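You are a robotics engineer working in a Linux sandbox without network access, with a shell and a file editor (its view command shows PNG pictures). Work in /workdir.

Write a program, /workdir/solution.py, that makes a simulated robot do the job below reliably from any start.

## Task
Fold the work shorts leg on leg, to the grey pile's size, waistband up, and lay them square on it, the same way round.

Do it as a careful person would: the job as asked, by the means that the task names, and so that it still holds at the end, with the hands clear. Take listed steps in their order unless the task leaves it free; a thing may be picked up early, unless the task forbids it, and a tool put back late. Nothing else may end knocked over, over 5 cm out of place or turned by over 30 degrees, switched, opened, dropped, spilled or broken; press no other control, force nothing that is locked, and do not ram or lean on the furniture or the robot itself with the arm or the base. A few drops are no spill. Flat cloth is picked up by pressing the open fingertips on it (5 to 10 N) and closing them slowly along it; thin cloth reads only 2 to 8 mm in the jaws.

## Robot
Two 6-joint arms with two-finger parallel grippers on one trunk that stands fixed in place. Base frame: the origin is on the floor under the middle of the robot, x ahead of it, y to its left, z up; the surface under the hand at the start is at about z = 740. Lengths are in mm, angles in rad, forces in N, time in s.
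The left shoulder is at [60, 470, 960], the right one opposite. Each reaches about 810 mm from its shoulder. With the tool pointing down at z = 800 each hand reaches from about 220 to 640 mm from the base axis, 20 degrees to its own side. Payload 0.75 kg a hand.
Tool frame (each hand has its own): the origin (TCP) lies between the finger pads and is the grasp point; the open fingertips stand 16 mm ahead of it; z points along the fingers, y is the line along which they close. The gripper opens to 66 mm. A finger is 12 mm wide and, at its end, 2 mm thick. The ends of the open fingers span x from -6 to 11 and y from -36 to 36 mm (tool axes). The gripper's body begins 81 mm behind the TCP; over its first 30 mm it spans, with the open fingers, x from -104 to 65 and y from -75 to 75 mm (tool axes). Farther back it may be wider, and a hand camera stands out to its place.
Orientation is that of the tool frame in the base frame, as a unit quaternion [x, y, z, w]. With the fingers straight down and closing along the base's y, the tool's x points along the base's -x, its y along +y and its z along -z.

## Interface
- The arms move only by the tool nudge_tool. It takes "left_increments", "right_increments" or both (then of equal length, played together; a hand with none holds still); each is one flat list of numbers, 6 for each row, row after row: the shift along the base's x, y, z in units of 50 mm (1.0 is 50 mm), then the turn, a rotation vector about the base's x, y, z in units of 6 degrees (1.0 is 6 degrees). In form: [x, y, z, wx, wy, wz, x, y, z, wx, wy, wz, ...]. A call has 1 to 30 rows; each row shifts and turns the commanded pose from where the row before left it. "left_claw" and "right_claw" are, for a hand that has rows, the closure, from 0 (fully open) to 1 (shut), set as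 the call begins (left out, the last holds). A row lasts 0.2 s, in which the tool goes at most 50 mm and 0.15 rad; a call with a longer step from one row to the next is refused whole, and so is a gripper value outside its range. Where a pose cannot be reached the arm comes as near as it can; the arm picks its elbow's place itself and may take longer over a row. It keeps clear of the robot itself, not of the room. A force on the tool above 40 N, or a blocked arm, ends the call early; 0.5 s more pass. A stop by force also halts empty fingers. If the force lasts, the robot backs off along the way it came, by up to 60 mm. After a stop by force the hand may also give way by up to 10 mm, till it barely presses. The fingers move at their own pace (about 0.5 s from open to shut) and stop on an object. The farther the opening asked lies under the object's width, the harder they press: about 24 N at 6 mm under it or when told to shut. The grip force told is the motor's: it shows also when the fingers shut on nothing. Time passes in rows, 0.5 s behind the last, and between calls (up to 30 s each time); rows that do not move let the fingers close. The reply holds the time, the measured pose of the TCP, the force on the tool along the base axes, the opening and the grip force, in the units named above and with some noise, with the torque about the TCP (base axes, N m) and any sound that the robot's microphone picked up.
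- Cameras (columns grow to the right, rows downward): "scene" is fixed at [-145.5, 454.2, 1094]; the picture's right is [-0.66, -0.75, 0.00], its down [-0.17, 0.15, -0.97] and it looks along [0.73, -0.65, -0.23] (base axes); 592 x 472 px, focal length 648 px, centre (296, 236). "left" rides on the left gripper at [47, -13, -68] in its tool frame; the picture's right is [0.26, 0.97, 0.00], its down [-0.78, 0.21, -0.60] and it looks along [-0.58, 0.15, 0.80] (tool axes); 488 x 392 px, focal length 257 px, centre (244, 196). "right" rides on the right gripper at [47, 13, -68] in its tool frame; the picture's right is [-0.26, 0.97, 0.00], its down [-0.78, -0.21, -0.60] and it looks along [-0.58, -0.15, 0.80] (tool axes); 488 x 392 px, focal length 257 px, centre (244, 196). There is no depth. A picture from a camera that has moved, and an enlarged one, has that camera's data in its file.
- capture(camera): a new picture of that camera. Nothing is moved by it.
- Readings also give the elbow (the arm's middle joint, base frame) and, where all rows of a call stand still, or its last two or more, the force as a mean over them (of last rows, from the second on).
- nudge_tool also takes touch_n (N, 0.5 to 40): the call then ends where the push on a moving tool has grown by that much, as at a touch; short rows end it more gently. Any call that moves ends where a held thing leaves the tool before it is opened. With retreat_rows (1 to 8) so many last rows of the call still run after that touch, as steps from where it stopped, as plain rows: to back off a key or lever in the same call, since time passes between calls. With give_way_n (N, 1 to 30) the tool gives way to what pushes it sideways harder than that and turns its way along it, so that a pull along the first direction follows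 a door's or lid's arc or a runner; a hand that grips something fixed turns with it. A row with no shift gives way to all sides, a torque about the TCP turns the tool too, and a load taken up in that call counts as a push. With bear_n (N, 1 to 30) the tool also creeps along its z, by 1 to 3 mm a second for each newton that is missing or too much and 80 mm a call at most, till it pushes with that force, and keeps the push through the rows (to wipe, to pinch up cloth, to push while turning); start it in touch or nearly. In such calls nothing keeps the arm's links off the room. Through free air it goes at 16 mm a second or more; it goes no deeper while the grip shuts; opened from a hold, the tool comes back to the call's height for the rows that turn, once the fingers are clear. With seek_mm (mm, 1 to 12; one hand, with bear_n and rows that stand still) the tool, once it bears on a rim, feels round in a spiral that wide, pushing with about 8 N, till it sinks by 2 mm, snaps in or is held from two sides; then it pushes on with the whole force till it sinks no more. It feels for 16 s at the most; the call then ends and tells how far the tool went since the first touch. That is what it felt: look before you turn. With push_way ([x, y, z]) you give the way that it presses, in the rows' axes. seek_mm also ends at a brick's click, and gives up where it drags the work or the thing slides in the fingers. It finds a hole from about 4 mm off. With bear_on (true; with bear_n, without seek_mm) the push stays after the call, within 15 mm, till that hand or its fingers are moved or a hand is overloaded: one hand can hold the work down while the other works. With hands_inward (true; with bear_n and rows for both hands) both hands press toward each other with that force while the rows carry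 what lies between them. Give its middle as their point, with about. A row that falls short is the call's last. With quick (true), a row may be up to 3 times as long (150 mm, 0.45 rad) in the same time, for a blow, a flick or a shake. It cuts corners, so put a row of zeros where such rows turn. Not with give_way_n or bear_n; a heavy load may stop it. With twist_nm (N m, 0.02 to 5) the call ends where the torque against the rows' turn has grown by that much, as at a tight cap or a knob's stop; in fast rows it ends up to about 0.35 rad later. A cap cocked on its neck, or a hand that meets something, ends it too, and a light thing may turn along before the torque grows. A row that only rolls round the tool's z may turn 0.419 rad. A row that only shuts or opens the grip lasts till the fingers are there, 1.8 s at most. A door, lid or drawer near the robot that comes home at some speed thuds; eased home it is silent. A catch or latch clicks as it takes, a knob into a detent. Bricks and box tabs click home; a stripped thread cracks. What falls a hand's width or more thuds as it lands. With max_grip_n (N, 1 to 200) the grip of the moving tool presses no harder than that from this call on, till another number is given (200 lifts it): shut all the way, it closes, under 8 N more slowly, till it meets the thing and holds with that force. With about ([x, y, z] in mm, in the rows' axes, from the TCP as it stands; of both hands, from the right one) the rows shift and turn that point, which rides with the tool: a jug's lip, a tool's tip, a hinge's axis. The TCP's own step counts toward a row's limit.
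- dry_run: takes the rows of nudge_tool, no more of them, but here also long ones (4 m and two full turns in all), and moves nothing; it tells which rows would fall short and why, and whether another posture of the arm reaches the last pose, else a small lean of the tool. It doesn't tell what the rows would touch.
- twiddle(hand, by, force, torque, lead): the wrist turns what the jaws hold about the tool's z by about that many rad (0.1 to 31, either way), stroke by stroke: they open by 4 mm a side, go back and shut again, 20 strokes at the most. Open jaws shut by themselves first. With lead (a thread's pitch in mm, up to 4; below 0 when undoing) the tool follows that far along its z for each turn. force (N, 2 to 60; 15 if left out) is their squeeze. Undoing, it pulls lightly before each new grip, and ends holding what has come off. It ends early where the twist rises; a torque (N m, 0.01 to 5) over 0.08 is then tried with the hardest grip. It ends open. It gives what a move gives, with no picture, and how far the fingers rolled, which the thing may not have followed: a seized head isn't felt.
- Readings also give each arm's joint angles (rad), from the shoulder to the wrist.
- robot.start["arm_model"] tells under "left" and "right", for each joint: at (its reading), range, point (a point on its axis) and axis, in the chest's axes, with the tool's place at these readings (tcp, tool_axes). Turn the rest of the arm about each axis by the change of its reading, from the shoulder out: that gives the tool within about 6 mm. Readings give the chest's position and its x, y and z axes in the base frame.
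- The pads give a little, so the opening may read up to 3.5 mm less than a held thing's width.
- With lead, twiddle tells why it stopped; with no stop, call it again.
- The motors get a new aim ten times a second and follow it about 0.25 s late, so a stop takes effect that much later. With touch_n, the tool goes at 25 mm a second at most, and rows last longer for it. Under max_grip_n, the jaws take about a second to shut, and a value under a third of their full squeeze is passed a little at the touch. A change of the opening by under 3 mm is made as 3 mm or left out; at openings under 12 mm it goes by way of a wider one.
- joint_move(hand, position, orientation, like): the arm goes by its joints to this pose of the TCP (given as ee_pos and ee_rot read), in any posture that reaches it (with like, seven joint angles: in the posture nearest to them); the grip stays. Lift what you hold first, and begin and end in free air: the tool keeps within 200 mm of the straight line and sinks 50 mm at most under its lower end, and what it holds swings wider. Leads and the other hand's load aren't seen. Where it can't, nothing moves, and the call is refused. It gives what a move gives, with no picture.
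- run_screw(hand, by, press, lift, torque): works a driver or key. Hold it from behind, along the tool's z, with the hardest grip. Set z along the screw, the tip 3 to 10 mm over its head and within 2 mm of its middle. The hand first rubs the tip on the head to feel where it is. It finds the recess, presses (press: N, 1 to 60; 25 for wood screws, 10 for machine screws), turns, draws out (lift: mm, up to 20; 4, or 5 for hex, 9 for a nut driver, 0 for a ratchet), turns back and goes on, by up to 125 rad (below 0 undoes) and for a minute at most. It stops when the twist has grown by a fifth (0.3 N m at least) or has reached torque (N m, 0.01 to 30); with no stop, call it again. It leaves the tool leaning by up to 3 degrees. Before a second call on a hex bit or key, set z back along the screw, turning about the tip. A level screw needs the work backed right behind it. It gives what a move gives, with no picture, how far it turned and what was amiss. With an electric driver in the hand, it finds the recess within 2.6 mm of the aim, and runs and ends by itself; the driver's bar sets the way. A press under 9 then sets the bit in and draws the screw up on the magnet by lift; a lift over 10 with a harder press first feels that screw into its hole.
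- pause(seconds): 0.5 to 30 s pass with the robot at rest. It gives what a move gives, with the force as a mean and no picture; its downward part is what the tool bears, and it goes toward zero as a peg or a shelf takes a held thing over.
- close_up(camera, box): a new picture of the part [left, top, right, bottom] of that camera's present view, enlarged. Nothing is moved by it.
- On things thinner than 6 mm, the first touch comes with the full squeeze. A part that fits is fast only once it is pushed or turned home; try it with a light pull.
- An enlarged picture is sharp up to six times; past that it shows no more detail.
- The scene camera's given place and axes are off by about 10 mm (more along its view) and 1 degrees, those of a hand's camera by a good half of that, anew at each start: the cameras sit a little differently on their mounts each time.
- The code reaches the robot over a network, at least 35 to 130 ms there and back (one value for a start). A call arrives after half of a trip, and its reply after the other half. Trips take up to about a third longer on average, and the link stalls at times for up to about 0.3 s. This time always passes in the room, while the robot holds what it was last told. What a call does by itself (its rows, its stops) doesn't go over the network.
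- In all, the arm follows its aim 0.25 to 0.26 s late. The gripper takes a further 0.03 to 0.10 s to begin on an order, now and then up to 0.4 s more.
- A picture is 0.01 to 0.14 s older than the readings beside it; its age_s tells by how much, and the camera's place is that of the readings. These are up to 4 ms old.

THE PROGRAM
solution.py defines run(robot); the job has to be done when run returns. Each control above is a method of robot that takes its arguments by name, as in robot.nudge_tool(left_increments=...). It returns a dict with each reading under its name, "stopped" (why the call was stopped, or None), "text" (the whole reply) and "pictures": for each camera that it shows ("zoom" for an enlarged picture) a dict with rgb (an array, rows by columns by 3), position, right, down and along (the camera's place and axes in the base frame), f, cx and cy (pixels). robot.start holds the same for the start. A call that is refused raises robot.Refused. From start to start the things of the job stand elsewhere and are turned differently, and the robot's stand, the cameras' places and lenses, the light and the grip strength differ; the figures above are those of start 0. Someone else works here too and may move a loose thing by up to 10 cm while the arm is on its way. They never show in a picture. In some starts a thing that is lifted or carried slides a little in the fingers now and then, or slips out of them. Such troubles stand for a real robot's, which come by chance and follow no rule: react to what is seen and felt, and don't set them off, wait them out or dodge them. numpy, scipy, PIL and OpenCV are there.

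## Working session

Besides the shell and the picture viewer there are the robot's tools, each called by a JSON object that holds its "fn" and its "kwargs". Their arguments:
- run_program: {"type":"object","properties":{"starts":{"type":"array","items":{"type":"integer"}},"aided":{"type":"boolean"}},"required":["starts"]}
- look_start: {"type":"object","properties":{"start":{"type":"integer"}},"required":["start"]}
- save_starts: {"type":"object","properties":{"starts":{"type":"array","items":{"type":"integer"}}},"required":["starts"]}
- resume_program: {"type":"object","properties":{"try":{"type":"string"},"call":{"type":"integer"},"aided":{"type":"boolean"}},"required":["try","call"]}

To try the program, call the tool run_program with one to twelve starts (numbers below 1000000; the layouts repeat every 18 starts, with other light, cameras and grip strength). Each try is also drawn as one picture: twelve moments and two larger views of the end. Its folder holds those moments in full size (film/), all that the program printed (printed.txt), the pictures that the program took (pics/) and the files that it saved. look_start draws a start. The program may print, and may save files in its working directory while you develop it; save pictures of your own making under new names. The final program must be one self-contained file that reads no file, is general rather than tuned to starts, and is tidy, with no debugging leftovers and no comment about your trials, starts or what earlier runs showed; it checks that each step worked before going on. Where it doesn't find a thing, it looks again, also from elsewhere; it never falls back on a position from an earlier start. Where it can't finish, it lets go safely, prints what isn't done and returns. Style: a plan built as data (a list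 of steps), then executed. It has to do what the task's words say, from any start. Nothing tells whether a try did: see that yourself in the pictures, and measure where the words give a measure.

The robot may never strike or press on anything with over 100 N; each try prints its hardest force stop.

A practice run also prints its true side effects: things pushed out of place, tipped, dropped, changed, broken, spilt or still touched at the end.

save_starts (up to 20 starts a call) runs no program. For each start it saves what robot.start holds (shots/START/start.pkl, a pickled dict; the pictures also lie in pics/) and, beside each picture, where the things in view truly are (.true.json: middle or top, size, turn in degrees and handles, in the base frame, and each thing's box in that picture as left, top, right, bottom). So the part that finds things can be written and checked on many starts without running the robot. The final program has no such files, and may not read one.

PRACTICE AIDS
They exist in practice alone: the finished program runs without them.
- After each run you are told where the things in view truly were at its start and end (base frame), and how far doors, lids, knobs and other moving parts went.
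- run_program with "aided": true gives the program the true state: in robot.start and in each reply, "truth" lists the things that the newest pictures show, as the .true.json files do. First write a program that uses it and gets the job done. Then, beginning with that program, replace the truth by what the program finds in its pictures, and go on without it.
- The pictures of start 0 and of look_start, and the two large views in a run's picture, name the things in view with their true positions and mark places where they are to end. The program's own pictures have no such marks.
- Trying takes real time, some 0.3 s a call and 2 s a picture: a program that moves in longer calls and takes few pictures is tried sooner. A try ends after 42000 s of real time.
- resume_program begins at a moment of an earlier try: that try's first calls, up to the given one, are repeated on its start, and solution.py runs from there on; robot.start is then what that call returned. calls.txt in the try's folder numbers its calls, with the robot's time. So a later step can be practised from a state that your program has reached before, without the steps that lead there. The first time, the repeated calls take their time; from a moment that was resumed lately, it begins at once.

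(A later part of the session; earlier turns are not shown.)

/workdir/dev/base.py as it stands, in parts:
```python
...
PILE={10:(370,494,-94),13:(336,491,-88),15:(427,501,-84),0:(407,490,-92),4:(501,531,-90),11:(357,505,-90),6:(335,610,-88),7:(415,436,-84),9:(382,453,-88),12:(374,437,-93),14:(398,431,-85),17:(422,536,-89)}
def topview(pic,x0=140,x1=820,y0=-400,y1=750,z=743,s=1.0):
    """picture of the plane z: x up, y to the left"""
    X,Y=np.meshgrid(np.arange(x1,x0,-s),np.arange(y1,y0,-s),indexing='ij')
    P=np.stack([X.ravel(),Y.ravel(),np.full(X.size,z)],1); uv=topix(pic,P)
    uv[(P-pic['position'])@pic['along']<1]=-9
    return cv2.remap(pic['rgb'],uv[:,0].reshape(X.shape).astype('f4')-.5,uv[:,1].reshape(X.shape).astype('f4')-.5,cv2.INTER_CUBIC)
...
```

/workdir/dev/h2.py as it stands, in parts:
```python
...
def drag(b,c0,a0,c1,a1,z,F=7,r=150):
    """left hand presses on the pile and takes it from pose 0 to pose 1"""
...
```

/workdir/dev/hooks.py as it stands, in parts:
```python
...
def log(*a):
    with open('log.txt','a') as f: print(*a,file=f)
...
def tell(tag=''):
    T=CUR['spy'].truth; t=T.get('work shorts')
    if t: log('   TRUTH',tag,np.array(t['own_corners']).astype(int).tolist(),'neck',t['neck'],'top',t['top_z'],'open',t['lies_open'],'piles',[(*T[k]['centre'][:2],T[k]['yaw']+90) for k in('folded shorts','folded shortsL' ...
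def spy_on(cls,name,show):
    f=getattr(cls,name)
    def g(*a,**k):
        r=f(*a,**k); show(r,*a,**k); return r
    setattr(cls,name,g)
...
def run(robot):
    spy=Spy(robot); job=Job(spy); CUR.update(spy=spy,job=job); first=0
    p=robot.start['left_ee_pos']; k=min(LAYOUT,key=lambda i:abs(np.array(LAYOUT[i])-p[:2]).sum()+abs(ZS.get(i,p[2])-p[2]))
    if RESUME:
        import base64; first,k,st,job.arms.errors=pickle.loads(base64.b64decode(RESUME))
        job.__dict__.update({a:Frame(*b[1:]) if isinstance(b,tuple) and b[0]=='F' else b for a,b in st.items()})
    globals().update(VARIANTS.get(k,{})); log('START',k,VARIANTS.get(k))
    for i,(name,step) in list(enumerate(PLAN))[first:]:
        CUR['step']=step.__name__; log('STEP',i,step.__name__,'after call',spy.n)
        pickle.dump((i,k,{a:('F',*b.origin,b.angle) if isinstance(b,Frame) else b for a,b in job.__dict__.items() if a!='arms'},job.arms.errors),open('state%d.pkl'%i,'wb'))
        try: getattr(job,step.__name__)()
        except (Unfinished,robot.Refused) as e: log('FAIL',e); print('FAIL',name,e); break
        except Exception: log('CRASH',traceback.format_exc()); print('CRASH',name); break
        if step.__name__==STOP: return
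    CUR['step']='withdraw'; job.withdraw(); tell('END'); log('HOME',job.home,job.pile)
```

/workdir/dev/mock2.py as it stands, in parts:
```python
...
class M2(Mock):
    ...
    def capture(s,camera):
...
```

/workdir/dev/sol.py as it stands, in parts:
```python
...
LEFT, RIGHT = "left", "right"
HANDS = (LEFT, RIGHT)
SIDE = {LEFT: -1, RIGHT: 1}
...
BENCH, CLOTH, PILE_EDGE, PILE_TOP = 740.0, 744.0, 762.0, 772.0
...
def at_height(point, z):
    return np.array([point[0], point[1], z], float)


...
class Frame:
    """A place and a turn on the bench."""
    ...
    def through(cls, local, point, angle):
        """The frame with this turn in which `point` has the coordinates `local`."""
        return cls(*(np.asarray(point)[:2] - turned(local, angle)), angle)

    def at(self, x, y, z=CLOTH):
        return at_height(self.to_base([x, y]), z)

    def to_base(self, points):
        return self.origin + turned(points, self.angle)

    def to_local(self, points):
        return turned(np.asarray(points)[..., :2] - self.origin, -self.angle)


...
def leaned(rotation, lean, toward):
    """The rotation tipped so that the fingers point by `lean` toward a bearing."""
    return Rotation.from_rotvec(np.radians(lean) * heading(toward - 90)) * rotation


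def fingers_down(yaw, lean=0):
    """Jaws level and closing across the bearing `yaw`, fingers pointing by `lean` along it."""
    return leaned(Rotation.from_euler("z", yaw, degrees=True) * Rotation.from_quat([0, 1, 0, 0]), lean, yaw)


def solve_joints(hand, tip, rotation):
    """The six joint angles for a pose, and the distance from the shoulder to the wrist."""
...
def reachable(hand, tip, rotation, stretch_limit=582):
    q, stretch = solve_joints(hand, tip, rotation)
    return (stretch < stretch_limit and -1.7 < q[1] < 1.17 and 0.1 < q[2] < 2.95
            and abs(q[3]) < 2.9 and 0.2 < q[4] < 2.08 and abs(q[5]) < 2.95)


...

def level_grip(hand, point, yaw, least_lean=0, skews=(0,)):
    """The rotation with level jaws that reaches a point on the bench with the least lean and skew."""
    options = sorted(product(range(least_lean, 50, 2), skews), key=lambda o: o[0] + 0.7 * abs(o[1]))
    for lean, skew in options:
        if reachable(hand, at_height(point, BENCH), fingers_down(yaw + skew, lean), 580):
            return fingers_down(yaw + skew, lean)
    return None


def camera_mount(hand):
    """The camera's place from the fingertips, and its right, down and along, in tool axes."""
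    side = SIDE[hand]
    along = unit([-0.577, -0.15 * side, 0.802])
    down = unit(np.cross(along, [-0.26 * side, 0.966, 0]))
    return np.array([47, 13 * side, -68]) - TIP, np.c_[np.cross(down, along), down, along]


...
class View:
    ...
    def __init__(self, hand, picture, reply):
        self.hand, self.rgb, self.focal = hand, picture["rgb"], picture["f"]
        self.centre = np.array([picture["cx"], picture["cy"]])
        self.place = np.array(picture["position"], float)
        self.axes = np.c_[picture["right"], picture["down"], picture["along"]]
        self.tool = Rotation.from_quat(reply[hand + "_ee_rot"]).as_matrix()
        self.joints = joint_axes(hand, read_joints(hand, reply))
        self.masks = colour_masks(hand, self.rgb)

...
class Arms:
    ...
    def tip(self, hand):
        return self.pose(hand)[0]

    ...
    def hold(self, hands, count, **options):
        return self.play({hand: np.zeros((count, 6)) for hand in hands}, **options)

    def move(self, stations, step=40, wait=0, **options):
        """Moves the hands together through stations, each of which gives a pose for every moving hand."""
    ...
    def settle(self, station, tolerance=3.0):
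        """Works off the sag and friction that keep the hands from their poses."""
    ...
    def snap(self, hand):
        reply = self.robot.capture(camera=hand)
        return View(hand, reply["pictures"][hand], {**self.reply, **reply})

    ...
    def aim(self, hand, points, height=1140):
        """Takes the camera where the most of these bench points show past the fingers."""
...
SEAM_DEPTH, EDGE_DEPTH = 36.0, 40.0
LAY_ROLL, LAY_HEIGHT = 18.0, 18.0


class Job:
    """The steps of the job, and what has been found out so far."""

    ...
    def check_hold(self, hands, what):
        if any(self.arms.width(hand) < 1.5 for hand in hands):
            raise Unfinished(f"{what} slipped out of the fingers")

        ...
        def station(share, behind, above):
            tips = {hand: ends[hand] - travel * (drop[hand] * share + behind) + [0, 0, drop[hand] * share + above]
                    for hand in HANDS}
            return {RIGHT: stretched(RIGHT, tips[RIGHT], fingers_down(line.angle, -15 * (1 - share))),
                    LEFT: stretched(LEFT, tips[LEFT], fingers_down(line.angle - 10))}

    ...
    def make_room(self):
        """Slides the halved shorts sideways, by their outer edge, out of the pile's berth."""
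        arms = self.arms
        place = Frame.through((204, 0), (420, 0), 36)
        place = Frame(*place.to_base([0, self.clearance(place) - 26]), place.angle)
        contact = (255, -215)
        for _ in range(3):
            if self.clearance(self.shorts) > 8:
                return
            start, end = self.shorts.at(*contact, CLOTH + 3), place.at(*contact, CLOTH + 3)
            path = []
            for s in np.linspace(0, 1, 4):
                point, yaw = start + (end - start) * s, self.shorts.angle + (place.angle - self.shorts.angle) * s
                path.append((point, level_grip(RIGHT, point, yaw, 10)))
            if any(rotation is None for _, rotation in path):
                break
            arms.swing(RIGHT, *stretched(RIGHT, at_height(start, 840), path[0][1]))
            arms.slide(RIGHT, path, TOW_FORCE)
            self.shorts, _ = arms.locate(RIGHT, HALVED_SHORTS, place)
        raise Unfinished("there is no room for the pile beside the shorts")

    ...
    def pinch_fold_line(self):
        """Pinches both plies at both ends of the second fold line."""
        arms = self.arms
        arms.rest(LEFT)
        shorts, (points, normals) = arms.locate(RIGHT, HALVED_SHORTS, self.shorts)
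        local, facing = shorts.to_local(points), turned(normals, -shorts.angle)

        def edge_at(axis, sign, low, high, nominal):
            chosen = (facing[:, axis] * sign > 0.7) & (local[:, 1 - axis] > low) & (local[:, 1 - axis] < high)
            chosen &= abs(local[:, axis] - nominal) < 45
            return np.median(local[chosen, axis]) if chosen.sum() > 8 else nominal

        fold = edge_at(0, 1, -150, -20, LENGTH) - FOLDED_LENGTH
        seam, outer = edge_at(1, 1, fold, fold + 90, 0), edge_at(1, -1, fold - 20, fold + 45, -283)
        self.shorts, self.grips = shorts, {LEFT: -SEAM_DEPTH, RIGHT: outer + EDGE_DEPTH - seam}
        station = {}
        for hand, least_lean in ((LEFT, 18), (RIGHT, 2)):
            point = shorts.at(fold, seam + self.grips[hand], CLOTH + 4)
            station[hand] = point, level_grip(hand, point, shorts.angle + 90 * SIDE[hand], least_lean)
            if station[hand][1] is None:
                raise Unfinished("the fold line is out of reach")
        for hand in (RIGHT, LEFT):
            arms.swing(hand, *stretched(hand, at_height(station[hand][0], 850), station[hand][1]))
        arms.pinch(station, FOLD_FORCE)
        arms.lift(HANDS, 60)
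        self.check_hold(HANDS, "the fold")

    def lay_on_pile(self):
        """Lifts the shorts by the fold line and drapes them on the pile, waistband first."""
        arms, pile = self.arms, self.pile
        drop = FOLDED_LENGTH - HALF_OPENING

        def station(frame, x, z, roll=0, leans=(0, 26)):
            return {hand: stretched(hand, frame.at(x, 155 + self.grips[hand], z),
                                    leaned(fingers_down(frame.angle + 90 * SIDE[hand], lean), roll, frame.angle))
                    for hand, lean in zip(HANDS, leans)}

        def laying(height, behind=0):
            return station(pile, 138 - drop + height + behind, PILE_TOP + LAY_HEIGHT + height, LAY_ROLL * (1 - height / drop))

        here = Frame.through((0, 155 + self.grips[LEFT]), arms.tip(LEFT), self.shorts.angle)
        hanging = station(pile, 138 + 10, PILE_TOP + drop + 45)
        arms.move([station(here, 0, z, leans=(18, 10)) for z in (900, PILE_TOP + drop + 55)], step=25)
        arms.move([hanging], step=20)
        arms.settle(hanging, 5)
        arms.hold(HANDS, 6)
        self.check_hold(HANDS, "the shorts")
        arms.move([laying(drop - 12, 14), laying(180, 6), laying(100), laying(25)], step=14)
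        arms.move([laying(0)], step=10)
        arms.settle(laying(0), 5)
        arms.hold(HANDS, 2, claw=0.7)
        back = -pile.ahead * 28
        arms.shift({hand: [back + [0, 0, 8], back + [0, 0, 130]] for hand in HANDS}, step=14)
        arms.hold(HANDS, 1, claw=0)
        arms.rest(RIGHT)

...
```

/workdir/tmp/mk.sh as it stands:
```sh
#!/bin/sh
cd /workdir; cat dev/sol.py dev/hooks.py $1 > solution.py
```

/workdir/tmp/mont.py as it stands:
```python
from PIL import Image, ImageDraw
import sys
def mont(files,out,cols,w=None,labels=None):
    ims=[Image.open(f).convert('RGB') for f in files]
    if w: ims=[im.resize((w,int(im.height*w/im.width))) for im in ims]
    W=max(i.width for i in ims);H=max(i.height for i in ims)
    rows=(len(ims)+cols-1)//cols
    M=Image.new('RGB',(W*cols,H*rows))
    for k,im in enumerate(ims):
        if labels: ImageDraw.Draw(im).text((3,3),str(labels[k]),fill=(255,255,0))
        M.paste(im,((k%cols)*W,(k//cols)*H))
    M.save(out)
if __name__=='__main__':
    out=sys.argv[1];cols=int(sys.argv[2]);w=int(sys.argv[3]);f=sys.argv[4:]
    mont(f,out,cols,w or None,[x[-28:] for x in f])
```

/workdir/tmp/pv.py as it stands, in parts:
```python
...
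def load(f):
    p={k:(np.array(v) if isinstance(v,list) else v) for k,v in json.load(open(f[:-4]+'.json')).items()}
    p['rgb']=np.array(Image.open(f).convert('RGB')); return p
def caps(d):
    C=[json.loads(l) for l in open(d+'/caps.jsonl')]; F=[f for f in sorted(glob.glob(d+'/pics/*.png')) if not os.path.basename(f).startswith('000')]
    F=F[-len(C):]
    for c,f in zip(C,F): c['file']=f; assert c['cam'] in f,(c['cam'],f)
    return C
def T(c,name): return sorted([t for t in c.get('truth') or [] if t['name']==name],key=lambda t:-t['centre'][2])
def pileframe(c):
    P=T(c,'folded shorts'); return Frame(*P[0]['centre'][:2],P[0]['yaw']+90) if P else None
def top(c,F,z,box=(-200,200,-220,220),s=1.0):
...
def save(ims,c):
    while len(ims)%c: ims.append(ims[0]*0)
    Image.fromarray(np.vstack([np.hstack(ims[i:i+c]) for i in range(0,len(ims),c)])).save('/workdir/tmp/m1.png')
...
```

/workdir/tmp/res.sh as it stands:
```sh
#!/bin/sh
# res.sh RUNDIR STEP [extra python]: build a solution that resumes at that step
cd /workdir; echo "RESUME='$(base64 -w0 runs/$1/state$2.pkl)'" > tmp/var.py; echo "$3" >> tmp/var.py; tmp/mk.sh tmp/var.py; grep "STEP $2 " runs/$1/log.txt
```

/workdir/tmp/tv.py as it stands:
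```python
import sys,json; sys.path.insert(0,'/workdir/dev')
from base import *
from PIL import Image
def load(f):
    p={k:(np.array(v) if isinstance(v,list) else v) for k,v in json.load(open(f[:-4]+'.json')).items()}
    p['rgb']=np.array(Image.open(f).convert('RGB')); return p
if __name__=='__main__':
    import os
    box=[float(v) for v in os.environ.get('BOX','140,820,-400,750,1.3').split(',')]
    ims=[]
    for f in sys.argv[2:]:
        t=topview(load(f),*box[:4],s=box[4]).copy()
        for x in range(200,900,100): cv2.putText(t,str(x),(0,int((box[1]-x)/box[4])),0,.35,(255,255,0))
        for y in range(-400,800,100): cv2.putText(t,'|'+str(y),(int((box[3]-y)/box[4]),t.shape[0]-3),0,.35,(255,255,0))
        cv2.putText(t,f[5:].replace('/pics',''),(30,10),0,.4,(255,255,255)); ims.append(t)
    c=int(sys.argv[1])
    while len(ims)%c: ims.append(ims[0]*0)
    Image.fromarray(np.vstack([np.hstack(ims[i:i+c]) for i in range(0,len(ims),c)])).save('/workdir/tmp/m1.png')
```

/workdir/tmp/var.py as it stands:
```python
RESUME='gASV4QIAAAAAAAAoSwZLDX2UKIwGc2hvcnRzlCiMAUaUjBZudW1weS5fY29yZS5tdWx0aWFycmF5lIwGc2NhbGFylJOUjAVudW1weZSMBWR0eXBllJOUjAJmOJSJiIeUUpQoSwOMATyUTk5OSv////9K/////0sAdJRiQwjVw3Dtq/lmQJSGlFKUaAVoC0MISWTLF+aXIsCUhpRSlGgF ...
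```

```bash
cd /workdir
python3 - <<'E'
s=open('dev/sol.py').read()
def rep(a,b):
    global s
    assert s.count(a)==1,(s.count(a),a)
    s=s.replace(a,b)
rep('''        for hand, least_lean in ((LEFT, 18), (RIGHT, 2)):
            point = shorts.at(fold, seam + self.grips[hand], CLOTH + 4)
            station[hand] = point, level_grip(hand, point, shorts.angle + 90 * SIDE[hand], least_lean)
            if station[hand][1] is None:
''','''        for hand, leans in ((LEFT, range(18, 50, 2)), (RIGHT, range(PICK_LEAN, 0, -2))):
            point = shorts.at(fold + FOLD_SHIFT[hand], seam + self.grips[hand], CLOTH + 4)
            station[hand] = point, level_grip(hand, point, shorts.angle + 90 * SIDE[hand], leans)
            if station[hand][1] is None:
''')
rep('''def level_grip(hand, point, yaw, least_lean=0, skews=(0,)):
    """The rotation with level jaws that reaches a point on the bench with the least lean and skew."""
    options = sorted(product(range(least_lean, 50, 2), skews), key=lambda o: o[0] + 0.7 * abs(o[1]))
    for lean, skew in options:
        if reachable(hand, at_height(point, BENCH), fingers_down(yaw + skew, lean), 580):
''','''def level_grip(hand, point, yaw, leans=range(0, 50, 2), skews=(0,)):
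    """The rotation with level jaws that reaches a point on the bench, as near the first lean and skew as can be."""
    options = sorted(product(leans, skews), key=lambda o: abs(o[0] - leans[0]) + 0.7 * abs(o[1]))
    for lean, skew in options:
        if reachable(hand, at_height(point, BENCH), fingers_down(yaw + skew, lean), 586):
''')
rep("level_grip(RIGHT, point, yaw, 10)","level_grip(RIGHT, point, yaw, range(10, 50, 2))")
a=s.index("        def station(frame, x, z, roll=0"); b=s.index("        arms.hold(HANDS, 2, claw=0.7)")
s=s[:a]+'''        def station(frame, x, z, aside=0, roll=0, leans=(0, 24)):
            return {hand: carrying(hand, frame.at(x, SEAM_AT + self.grips[hand] - aside, z), frame.angle, lean, roll)
                    for hand, lean in zip(HANDS, leans)}

        def laying(height, behind=0, aside=0):
            return station(pile, WAIST_AT - drop + height + behind, PILE_TOP + LAY_HEIGHT + height, aside,
                           LAY_ROLL * (1 - height / drop))

        here = Frame.through((0, SEAM_AT + self.grips[LEFT]), arms.tip(LEFT), self.shorts.angle)
        hanging = laying(drop + 12, LAY_PATH[0][1] - 12, LAY_PATH[0][2])
        arms.move([station(here, 0, z, leans=(18, 30)) for z in (900, PILE_TOP + drop + 45)], step=25)
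        arms.move([hanging], step=20)
        arms.settle(hanging, 5)
        arms.hold(HANDS, 6)
        self.check_hold(HANDS, "the shorts")
        arms.move([laying(*waypoint) for waypoint in LAY_PATH], step=14)
        arms.move([laying(0)], step=10)
        arms.settle(laying(0), 5)
'''+s[b:]
rep('''def camera_mount(hand):''','''def carrying(hand, tip, yaw, least_lean, least_roll):
    """A pose for holding the fold line across the bearing `yaw`, leaned along that line as little as can be."""
    options = sorted(product(range(int(least_lean), 76, 2), np.arange(least_roll, 40, 2)), key=lambda o: o[0] + 0.3 * o[1])
    for lean, roll in options:
        rotation = leaned(fingers_down(yaw + 90 * SIDE[hand], lean), roll, yaw)
        if solve_joints(hand, tip, rotation)[1] < 584:
            break
    return tip, rotation


def camera_mount(hand):''')
rep('''LAY_ROLL, LAY_HEIGHT = 18.0, 18.0
''','''LAY_ROLL, LAY_HEIGHT = 18.0, 18.0
PICK_LEAN, FOLD_SHIFT = 38, {LEFT: 0, RIGHT: 0}
SEAM_AT, WAIST_AT = 153.0, 136.0
LAY_PATH = [(231, 14, 40), (165, 6, 40), (140, 0, 12), (80, 0, 0), (25, 0, 0)]
''')
open('dev/sol.py','w').write(s)
s=open('dev/hooks.py').read()
rep("        if step.__name__==STOP: return\n","""        if step.__name__==STOP:
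            if STOP=='lay_on_pile':
                A=job.arms; A.robot.capture(camera='scene')
                for pts in ([(139,-160),(-139,-160),(0,-190),(60,-160),(139,0),(-139,0)],[(139,160),(-139,160),(0,190),(139,0),(-139,0),(139,-40)]): A.aim(LEFT,job.pile.to_base(pts)); A.snap(LEFT)
                tell('END')
            return
""")
rep("""def spy_on(""","""    if t and 'folded shorts' in T and tag in('END','the shorts'):
        F=Frame(*T['folded shorts']['centre'][:2],T['folded shorts']['yaw']+90); f=lambda p:np.rint(F.to_local(np.array(p))).astype(int).tolist()
        log('   INPILE',tag,'corners',f(t['corners']),'own',f(t['own_corners']),'neck',f(t['neck']),'top',t['top_z'])
def spy_on(""")
open('dev/hooks.py','w').write(s)
E
tmp/mk.sh; python3 dev/mock2.py 13 4 | grep -v "left table"; tmp/res.sh 026_start13 8 "STOP='lay_on_pile'"
```

```text
start 13
  time 263 calls 138
   BERTH (336,490,2.1) (388,155,2.0)
start 4
  call 113: right platform [268.4 146.6 806.5]
  time 263 calls 138
   BERTH (501,531,0.0) (411,206,-16.0)
STEP 8 pinch_fold_line after call 32
```

{"fn": "resume_program", "kwargs": {"try": "026_start13", "call": 99, "aided": true}}

```text
start 13: the program ran to its end; ended at 225 s after 31 calls; force stops 0; side effects: shorts pile was pushed out of place; picture: runs/027_start13/film.png
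truly, at the start (base frame, mm): work shorts middle [423.0, 0.0, 743.0], its own corners (two of the hem, then the upper outer ends) [[185.0, -317.0, 746.0], [185.0, 317.0, 746.0], [665.0, 198.0, 747.0], [664.0, -195.0, 750.0]], the middle of its top edge [665.0, 0.0, 743.0], 100% lying open; scrap tray middle [280.0, -420.0, 756.0], turned -90.0 degrees; folded shorts middle [336.0, 491.0, 764.0], turned -88.0 degrees
truly, at the end (base frame, mm): work shorts middle [362.0, 176.0, 783.0], its own corners (two of the hem, then the upper outer ends) [[400.0, 10.0, 773.0], [430.0, 33.0, 782.0], [518.0, 121.0, 773.0], [525.0, 120.0, 796.0]], the middle of its top edge [513.0, 310.0, 785.0], 31% lying open; scrap tray middle [280.0, -420.0, 756.0], turned -90.0 degrees; worn gear middle [305.0, -560.0, 782.0], turned -90.0 degrees; ratchet cover middle [305.0, -573.0, 780.0], turned -90.0 degrees; folded shorts middle [384.0, 159.0, 764.0], turned -88.0 degrees; folded shorts middle [380.0, 158.0, 748.0], turned -87.0 degrees; worn pawl middle [305.0, -592.0, 778.0], turned -90.0 degrees; new gear middle [500.0, -530.0, 765.0], turned -70.0 degrees
```

```bash
cd /workdir && cat > tmp/lv.sh <<'E'
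#!/bin/sh
# lv.sh RUNDIR...: last two left views in pile frame + hang and end scene crops
cd /workdir; python3 - "$@" <<'P'
import sys; sys.path.insert(0,'tmp')
from pv import *
ims=[]
for d in sys.argv[1:]:
    C=caps('runs/'+d); L=[c for c in C if c['cam']=='left' and c['step'] in('lay_on_pile','return_pile')]; L=L[:2] if L[0]['step']=='return_pile' else L[-2:]
    ims+=[top(c,pileframe(c),788,(-190,190,-210,210),1.0) for c in L]
    S=[c for c in C if c['cam']=='scene'][-2:]
    for c,box in zip(S,((300,40,592,400),(280,190,592,420))): ims.append(np.array(Image.open(c['file']).convert('RGB').crop(box).resize((420,380),Image.LANCZOS)))
save(ims,4)
P
for d in "$@"; do grep -E "INPILE|FAIL|CRASH|SHORT|stopped" runs/$d/log.txt | cut -c1-220; done
E
chmod +x tmp/lv.sh; tmp/lv.sh 027_start13; grep -v TRUTH runs/027_start13/log.txt | cut -c1-200 | sed -n 5,36p
```

```text
   INPILE the shorts corners [[116, -174], [162, -161], [179, 121], [118, 101]] own [[116, -174], [147, -157], [148, -53], [192, -73]] neck [179, 121] top 1076.0
   INPILE END corners [[-136, -138], [140, -44], [134, 146], [-144, 141]] own [[11, -149], [42, -128], [133, -43], [140, -44]] neck [134, 146] top 807.0
   fit green 691 (280,-100,30.5) 0.83
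   LOCATED green (280,-100,30.5) guess (280,-101,30.5)
#4 t=171 j  r [ 553.2 -221.1  841.6] F=[-5. -2.  0.] w=65.9 g=0.1 
#5 t=173 j  l [451.  -41.4 838.7] F=[-5.  4.  1.] w=65.9 g=0.0 
#6 t=174 n left_claw=0.0 l [458.9 -47.3 799.9] F=[ 1. -1.  2.] w=65.9 g=0.1 r [ 558.9 -217.2  798.2] F=[ 0. -0.  2.] w=65.9 g=0.1 
#7 t=175 n  l [453.2 -41.6 756. ] F=[-4.  4.  2.] w=65.9 g=0.1 r [ 557.8 -218.3  760.6] F=[-1.  0.  0.] w=65.9 g=0.1 
#8 t=176 n  l [457.  -45.4 759.1] F=[-4.  6.  1.] w=65.9 g=0.0 
   settled l want [456.1 -45.2 760. ] err [ 0.8 -0.3 -0.9] [-0.1 -0.1  0.1] r want [ 558.3 -218.4  760. ] err [-0.7  0.1  0.3] [ 0.3 -0.1 -0.1]
#9 t=179 n bear_n=18 l [464.2 -53.1 746. ] F=[-4.  5. 18.] w=65.9 g=0.1 r [ 562.7 -216.1  750.6] F=[-6. -3. 18.] w=65.9 g=0.0 
#10 t=186 n left_claw=1,bear_n=18,max_grip_n=60 l [469.4 -54.5 746.3] F=[-3.  4. 19.] w=8.5 g=19.4 r [ 566.3 -213.5  750.7] F=[ 2. -1. 19.] w=8.5 g=11.8 
#11 t=187 n left_claw=1,max_grip_n=200 l [469.4 -54.6 746.3] F=[-4.  4. 20.] w=8.5 g=19.4 r [ 566.3 -213.5  750.7] F=[ 2. -1. 18.] w=8.5 g=11.6 
#12 t=188 n  l [457.7 -43.7 759.2] F=[ 6. -8. -3.] w=7.8 g=17.6 r [ 554.4 -217.1  773.3] F=[ 6.  3. -2.] w=7.8 g=9.1 
#13 t=190 n  l [467.3 -53.7 799.9] F=[ 5. -5. -2.] w=7.8 g=17.4 r [ 564.  -215.5  805.8] F=[ 2. -1. -3.] w=7.8 g=9.0 
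STEP 9 lay_on_pile after call 14
#15 t=193 n  l [ 471.5  -63.6 1055.2] F=[ 3. -3. -2.] w=7.8 g=16.6 r [ 579.7 -221.9 1060.6] F=[ 1.  1. -3.] w=7.4 g=8.1 
#16 t=196 n  l [ 538.3  235.1 1059.6] F=[ 0. -2. -3.] w=7.8 g=16.9 r [ 536.3   38.5 1056. ] F=[-3. -3. -2.] w=7.0 g=7.7 
#17 t=197 n  l [ 539.5  237.8 1046.4] F=[ 7. -5.  1.] w=7.8 g=17.1 r [ 545.4   39.8 1045.4] F=[-6. -4. -3.] w=7.0 g=7.6 
   settled l want [ 539.7  239.1 1045. ] err [-0.2 -1.3  1.4] [-0.1 -0.2 -0.9] r want [ 544.9   38.  1045. ] err [0.5 1.7 0.4] [-0.2 -0.5  0.4]
#18 t=199 n  l [ 539.4  238.1 1046.6] F=[ 8. -5.  1.] w=7.8 g=17.1 r [ 545.4   40.1 1045.5] F=[-5. -2. -3.] w=7.0 g=7.9 
   INPILE the shorts corners [[116, -174], [162, -161], [179, 121], [118, 101]] own [[116, -174], [147, -157], [148, -53], [192, -73]] neck [179, 121] top 1076.0
#20 t=205 n  l [307.2 273.9 837. ] F=[ 1. -7.  0.] w=7.4 g=16.2 r [307.2  70.2 815.9] F=[ 2. 10. -2.] w=7.0 g=7.0 
#21 t=207 n  l [283.7 272.8 791.4] F=[ 1. -5.  4.] w=7.4 g=16.4 r [291.9  69.8 800.2] F=[-1.  6.  0.] w=7.0 g=6.8 
#22 t=208 n  r [288.   69.6 792.6] F=[0. 3. 2.] w=7.0 g=7.4 
   settled l want [281.7 272.4 790. ] err [1.9 0.6 1.3] [-0.2 -0.4  0. ] r want [287.   71.3 790. ] err [ 1.  -1.7  2.6] [ 0.5 -0.2  0.1]
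#23 t=214 n left_claw=0.7 l [281.4 279.7 787.9] F=[ 0. -1.  0.] w=19.6 g=0.6 r [290.5  66.1 788.3] F=[-2. -0.  1.] w=20.0 g=0.2 
#24 t=217 n  l [252.5 283.6 911.7] F=[ 0. -0. -2.] w=19.2 g=0.1 r [264.9  62.7 900.3] F=[ 0.  0. -2.] w=20.0 g=0.0 
#25 t=218 n left_claw=0 l [252.5 283.4 912. ] F=[ 0. -0. -2.] w=65.9 g=0.1 r [264.7  62.7 901.1] F=[ 0.  2. -2.] w=65.9 g=0.1 
#26 t=220 j  r [ 331.3 -399.6  995. ] F=[4. 0. 0.] w=65.9 g=0.1 
#28 t=223 j  l [ 403.3   70.2 1034.6] F=[-3.  5. -2.] w=65.9 g=0.0 
#30 t=225 j  l [ 401.1  233.2 1034. ] F=[ 2. -2.  1.] w=65.9 g=0.1 
   INPILE END corners [[-136, -138], [140, -44], [134, 146], [-144, 141]] own [[11, -149], [42, -128], [133, -43], [140, -44]] neck [134, 146] top 807.0
```

View /workdir/tmp/m1.png

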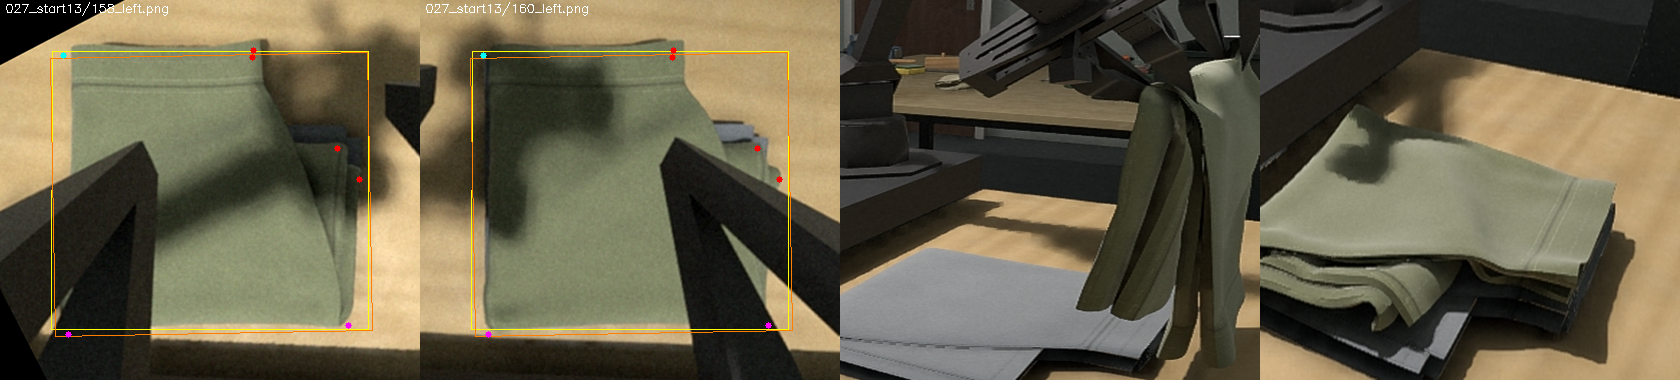

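```bash
cd /workdir && tmp/res.sh 026_start13 8 "STOP='lay_on_pile'; LAY_PATH=[(231,20,36),(148,42,40),(132,4,14),(80,0,0),(25,0,0)]"
```

```text
STEP 8 pinch_fold_line after call 32
```

{"fn": "resume_program", "kwargs": {"try": "026_start13", "call": 99, "aided": true}}

```text
start 13: the program ran to its end; ended at 226 s after 32 calls; force stops 0; side effects: shorts pile was pushed out of place; picture: runs/028_start13/film.png
truly, at the start (base frame, mm): work shorts middle [423.0, 0.0, 743.0], its own corners (two of the hem, then the upper outer ends) [[185.0, -317.0, 746.0], [185.0, 317.0, 746.0], [665.0, 198.0, 747.0], [664.0, -195.0, 750.0]], the middle of its top edge [665.0, 0.0, 743.0], 100% lying open; scrap tray middle [280.0, -420.0, 756.0], turned -90.0 degrees; folded shorts middle [336.0, 491.0, 764.0], turned -88.0 degrees
truly, at the end (base frame, mm): work shorts middle [366.0, 181.0, 781.0], its own corners (two of the hem, then the upper outer ends) [[410.0, 7.0, 774.0], [445.0, 40.0, 782.0], [535.0, 143.0, 768.0], [535.0, 133.0, 791.0]], the middle of its top edge [517.0, 323.0, 795.0], 32% lying open; scrap tray middle [280.0, -420.0, 756.0], turned -90.0 degrees; worn gear middle [305.0, -560.0, 782.0], turned -90.0 degrees; ratchet cover middle [305.0, -573.0, 780.0], turned -90.0 degrees; folded shorts middle [384.0, 159.0, 764.0], turned -88.0 degrees; worn pawl middle [305.0, -592.0, 778.0], turned -90.0 degrees; folded shorts middle [380.0, 158.0, 748.0], turned -87.0 degrees; new gear middle [500.0, -530.0, 765.0], turned -70.0 degrees
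```

```bash
cd /workdir && tmp/lv.sh 028_start13
```

```text
   INPILE the shorts corners [[119, -168], [174, -150], [190, 123], [125, 107]] own [[119, -168], [148, -151], [154, -49], [197, -69]] neck [190, 123] top 1073.0
   INPILE END corners [[-144, -134], [150, -31], [138, 163], [-143, 143]] own [[21, -153], [57, -121], [150, -21], [150, -31]] neck [139, 159] top 802.0
```

View /workdir/tmp/m1.png

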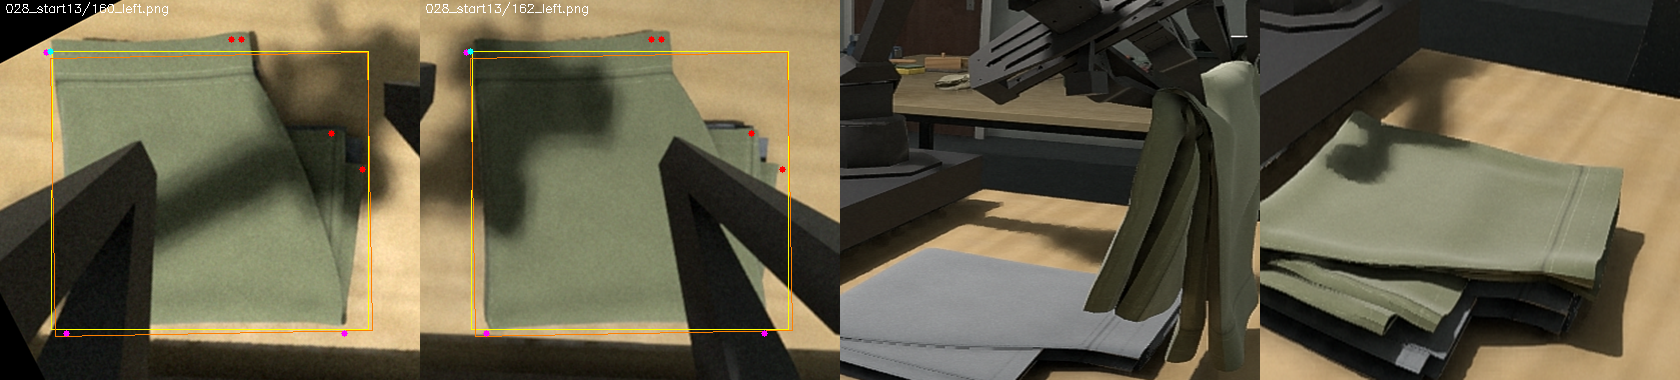

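```bash
cd /workdir
python3 - <<'E'
import json
for l in open('runs/026_start13/caps.jsonl'):
    c=json.loads(l)
    if c['n'] in (83,94):
        for t in c.get('truth') or []:
            if 'shorts' in t['name']: print(c['n'],{k:v for k,v in t.items() if k!='box'})
E
grep -rn "PILE *=" dev/base.py | cut -c1-900; python3 tmp/mont.py tmp/m1.png 2 760 runs/026_start13/pics/192_left.png runs/026_start13/film/11_280s.png
```

```text
83 {'name': 'work shorts', 'centre': [300.0, 447.0, 782.0], 'corners': [[180.0, 299.0, 771.0], [461.0, 371.0, 788.0], [467.0, 570.0, 791.0], [186.0, 567.0, 795.0]], 'top_z': 807.0, 'own_corners': [[276.0, 329.0, 774.0], [332.0, 307.0, 776.0], [468.0, 392.0, 773.0], [461.0, 371.0, 788.0]], 'lies_open': 0.3, 'neck': [468.0, 563.0, 797.0]}
83 {'name': 'folded shorts', 'centre': [332.0, 403.0, 764.0], 'size': [317.0, 278.0, 16.0], 'yaw': -92.0, 'tilt': 0, 'foot_top_z': [756.0, 772.0]}
83 {'name': 'folded shorts', 'centre': [330.0, 395.0, 748.0], 'size': [317.0, 278.0, 16.0], 'yaw': -92.0, 'tilt': 0, 'foot_top_z': [740.0, 756.0]}
94 {'name': 'work shorts', 'centre': [300.0, 539.0, 782.0], 'corners': [[175.0, 391.0, 765.0], [458.0, 460.0, 786.0], [471.0, 659.0, 789.0], [190.0, 667.0, 796.0]], 'top_z': 808.0, 'own_corners': [[272.0, 421.0, 775.0], [325.0, 400.0, 775.0], [465.0, 479.0, 773.0], [458.0, 460.0, 786.0]], 'lies_open': 0.3, 'neck': [472.0, 652.0, 796.0]}
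94 {'name': 'folded shorts', 'centre': [329.0, 495.0, 764.0], 'size': [317.0, 278.0, 16.0], 'yaw': -95.0, 'tilt': 0, 'foot_top_z': [756.0, 772.0]}
94 {'name': 'folded shorts', 'centre': [327.0, 480.0, 748.0], 'size': [317.0, 278.0, 16.0], 'yaw': -94.0, 'tilt': 0, 'foot_top_z': [740.0, 756.0]}
182:PILE={10:(370,494,-94),13:(336,491,-88),15:(427,501,-84),0:(407,490,-92),4:(501,531,-90),11:(357,505,-90),6:(335,610,-88),7:(415,436,-84),9:(382,453,-88),12:(374,437,-93),14:(398,431,-85),17:(422,536,-89)}
```

View /workdir/tmp/m1.png

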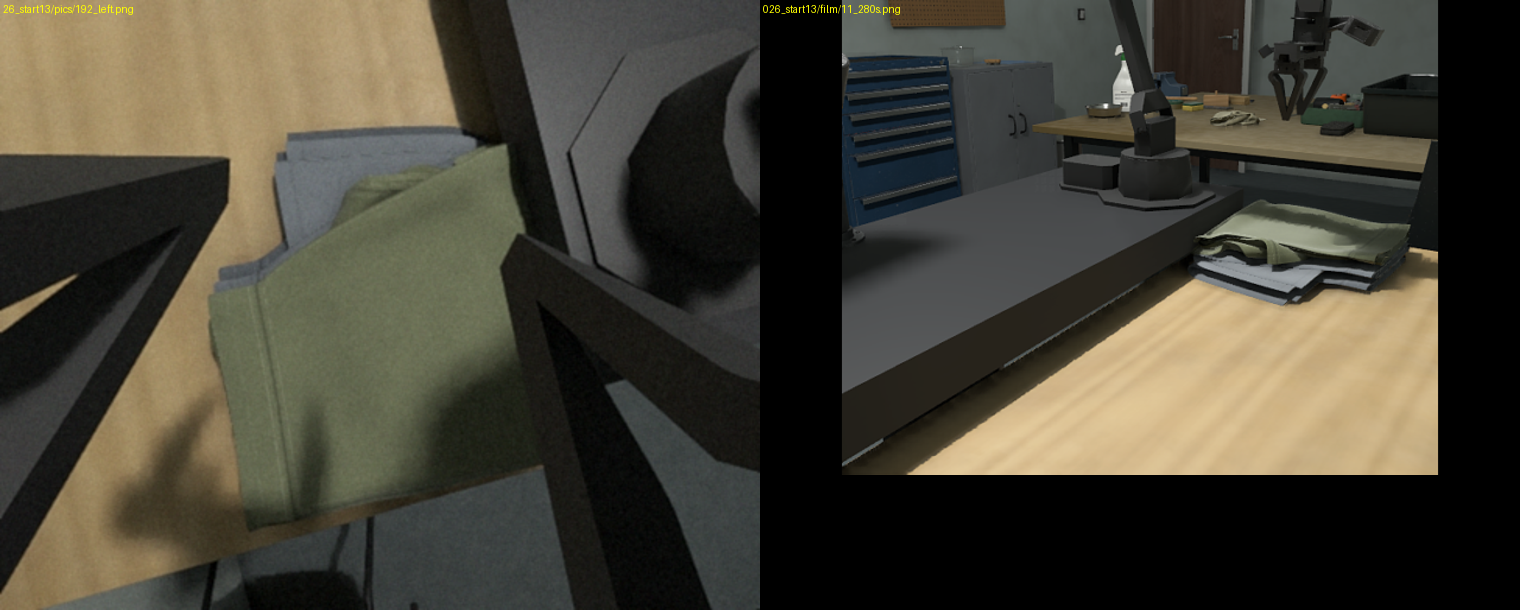

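```bash
cd /workdir
python3 - <<'E'
import sys; sys.path.insert(0,'tmp')
from pv import *
import glob
ims=[]
for d in ['runs/024_start13','runs/024_start4','runs/024_start11','runs/024_start6']+sorted(glob.glob('runs/023_start*')):
    try: C=caps(d)
    except Exception as e: print(d,'ERR',e); continue
    best=None
    for c in C:
        if c['cam']!='left' or not T(c,'folded shorts'): continue
        p=load(c['file']); P=T(c,'folded shorts')[0]['centre']
        if P[1]<400 or p['position'][2]<950: continue
        s=np.hypot(p['position'][1]-P[1],p['position'][0]-P[0])
        if best is None or s<best[0]: best=s,c
    if best and best[0]<200:
        c=best[1]; c['errors']={'left':np.zeros(13)}; P=T(c,'folded shorts')[0]['centre']
        im=top(c,Frame(P[0],P[1],0),740,(-220,220,-60,300),1.3); cv2.putText(im,str(P[:2]),(5,30),0,.45,(255,255,255)); ims.append(im)
print(len(ims)); save(ims,5)
E
```

```text
Traceback (most recent call last):
  File "<stdin>", line 17, in <module>
  File "/workdir/tmp/pv.py", line 17, in top
    v=View(c['cam'],load(c['file']),c); e=np.array(c['errors'][c['cam']])
  File "/workdir/dev/sol.py", line 295, in __init__
    self.tool = Rotation.from_quat(reply[hand + "_ee_rot"]).as_matrix()
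                                   ~~~~~^^^^^^^^^^^^^^^^^^
KeyError: 'left_ee_rot'
```

View /workdir/tmp/m1.png

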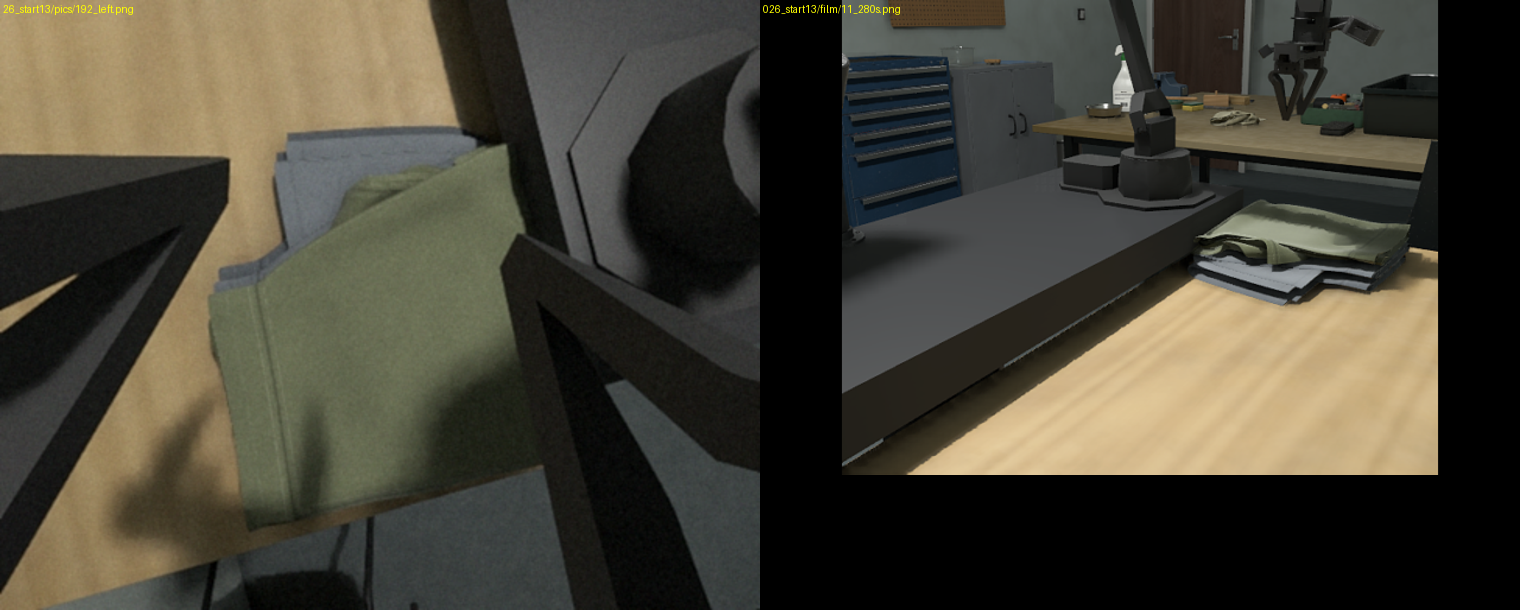

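```bash
cd /workdir && python3 - <<'E'
import sys; sys.path.insert(0,'tmp'); sys.path.insert(0,'dev')
from base import topview, PILE
from tv import load
import glob,numpy as np,cv2
from PIL import Image
ims=[]
for k,P in PILE.items():
    best=None
    for f in glob.glob(f'runs/02[2-5]_start{k}/pics/*left.png'):
        import json; j=json.load(open(f[:-4]+'.json')); p=np.array(j['position']); a=np.array(j['along']); hit=p+a*(740-p[2])/a[2]
        s=np.hypot(hit[0]-P[0],hit[1]-P[1]-100)+0.5*np.hypot(p[0]-P[0],p[1]-P[1]-100)+(0 if p[2]>1000 else 999)
        if best is None or s<best[0]: best=s,f
    if not best: continue
    t=topview(load(best[1]),P[0]-220,P[0]+220,P[1]-60,P[1]+300,s=1.3).copy()
    for d in (158,185,220): cv2.line(t,(int((300-d)/1.3),0),(int((300-d)/1.3),400),(255,255,0),1)
    cv2.putText(t,f'{k} {P} {best[0]:.0f}',(5,15),0,.45,(255,255,255)); ims.append(t)
while len(ims)%6: ims.append(ims[0]*0)
Image.fromarray(np.vstack([np.hstack(ims[i:i+6]) for i in range(0,len(ims),6)])).save('tmp/m1.png')
E
```

```text
(no output)
```

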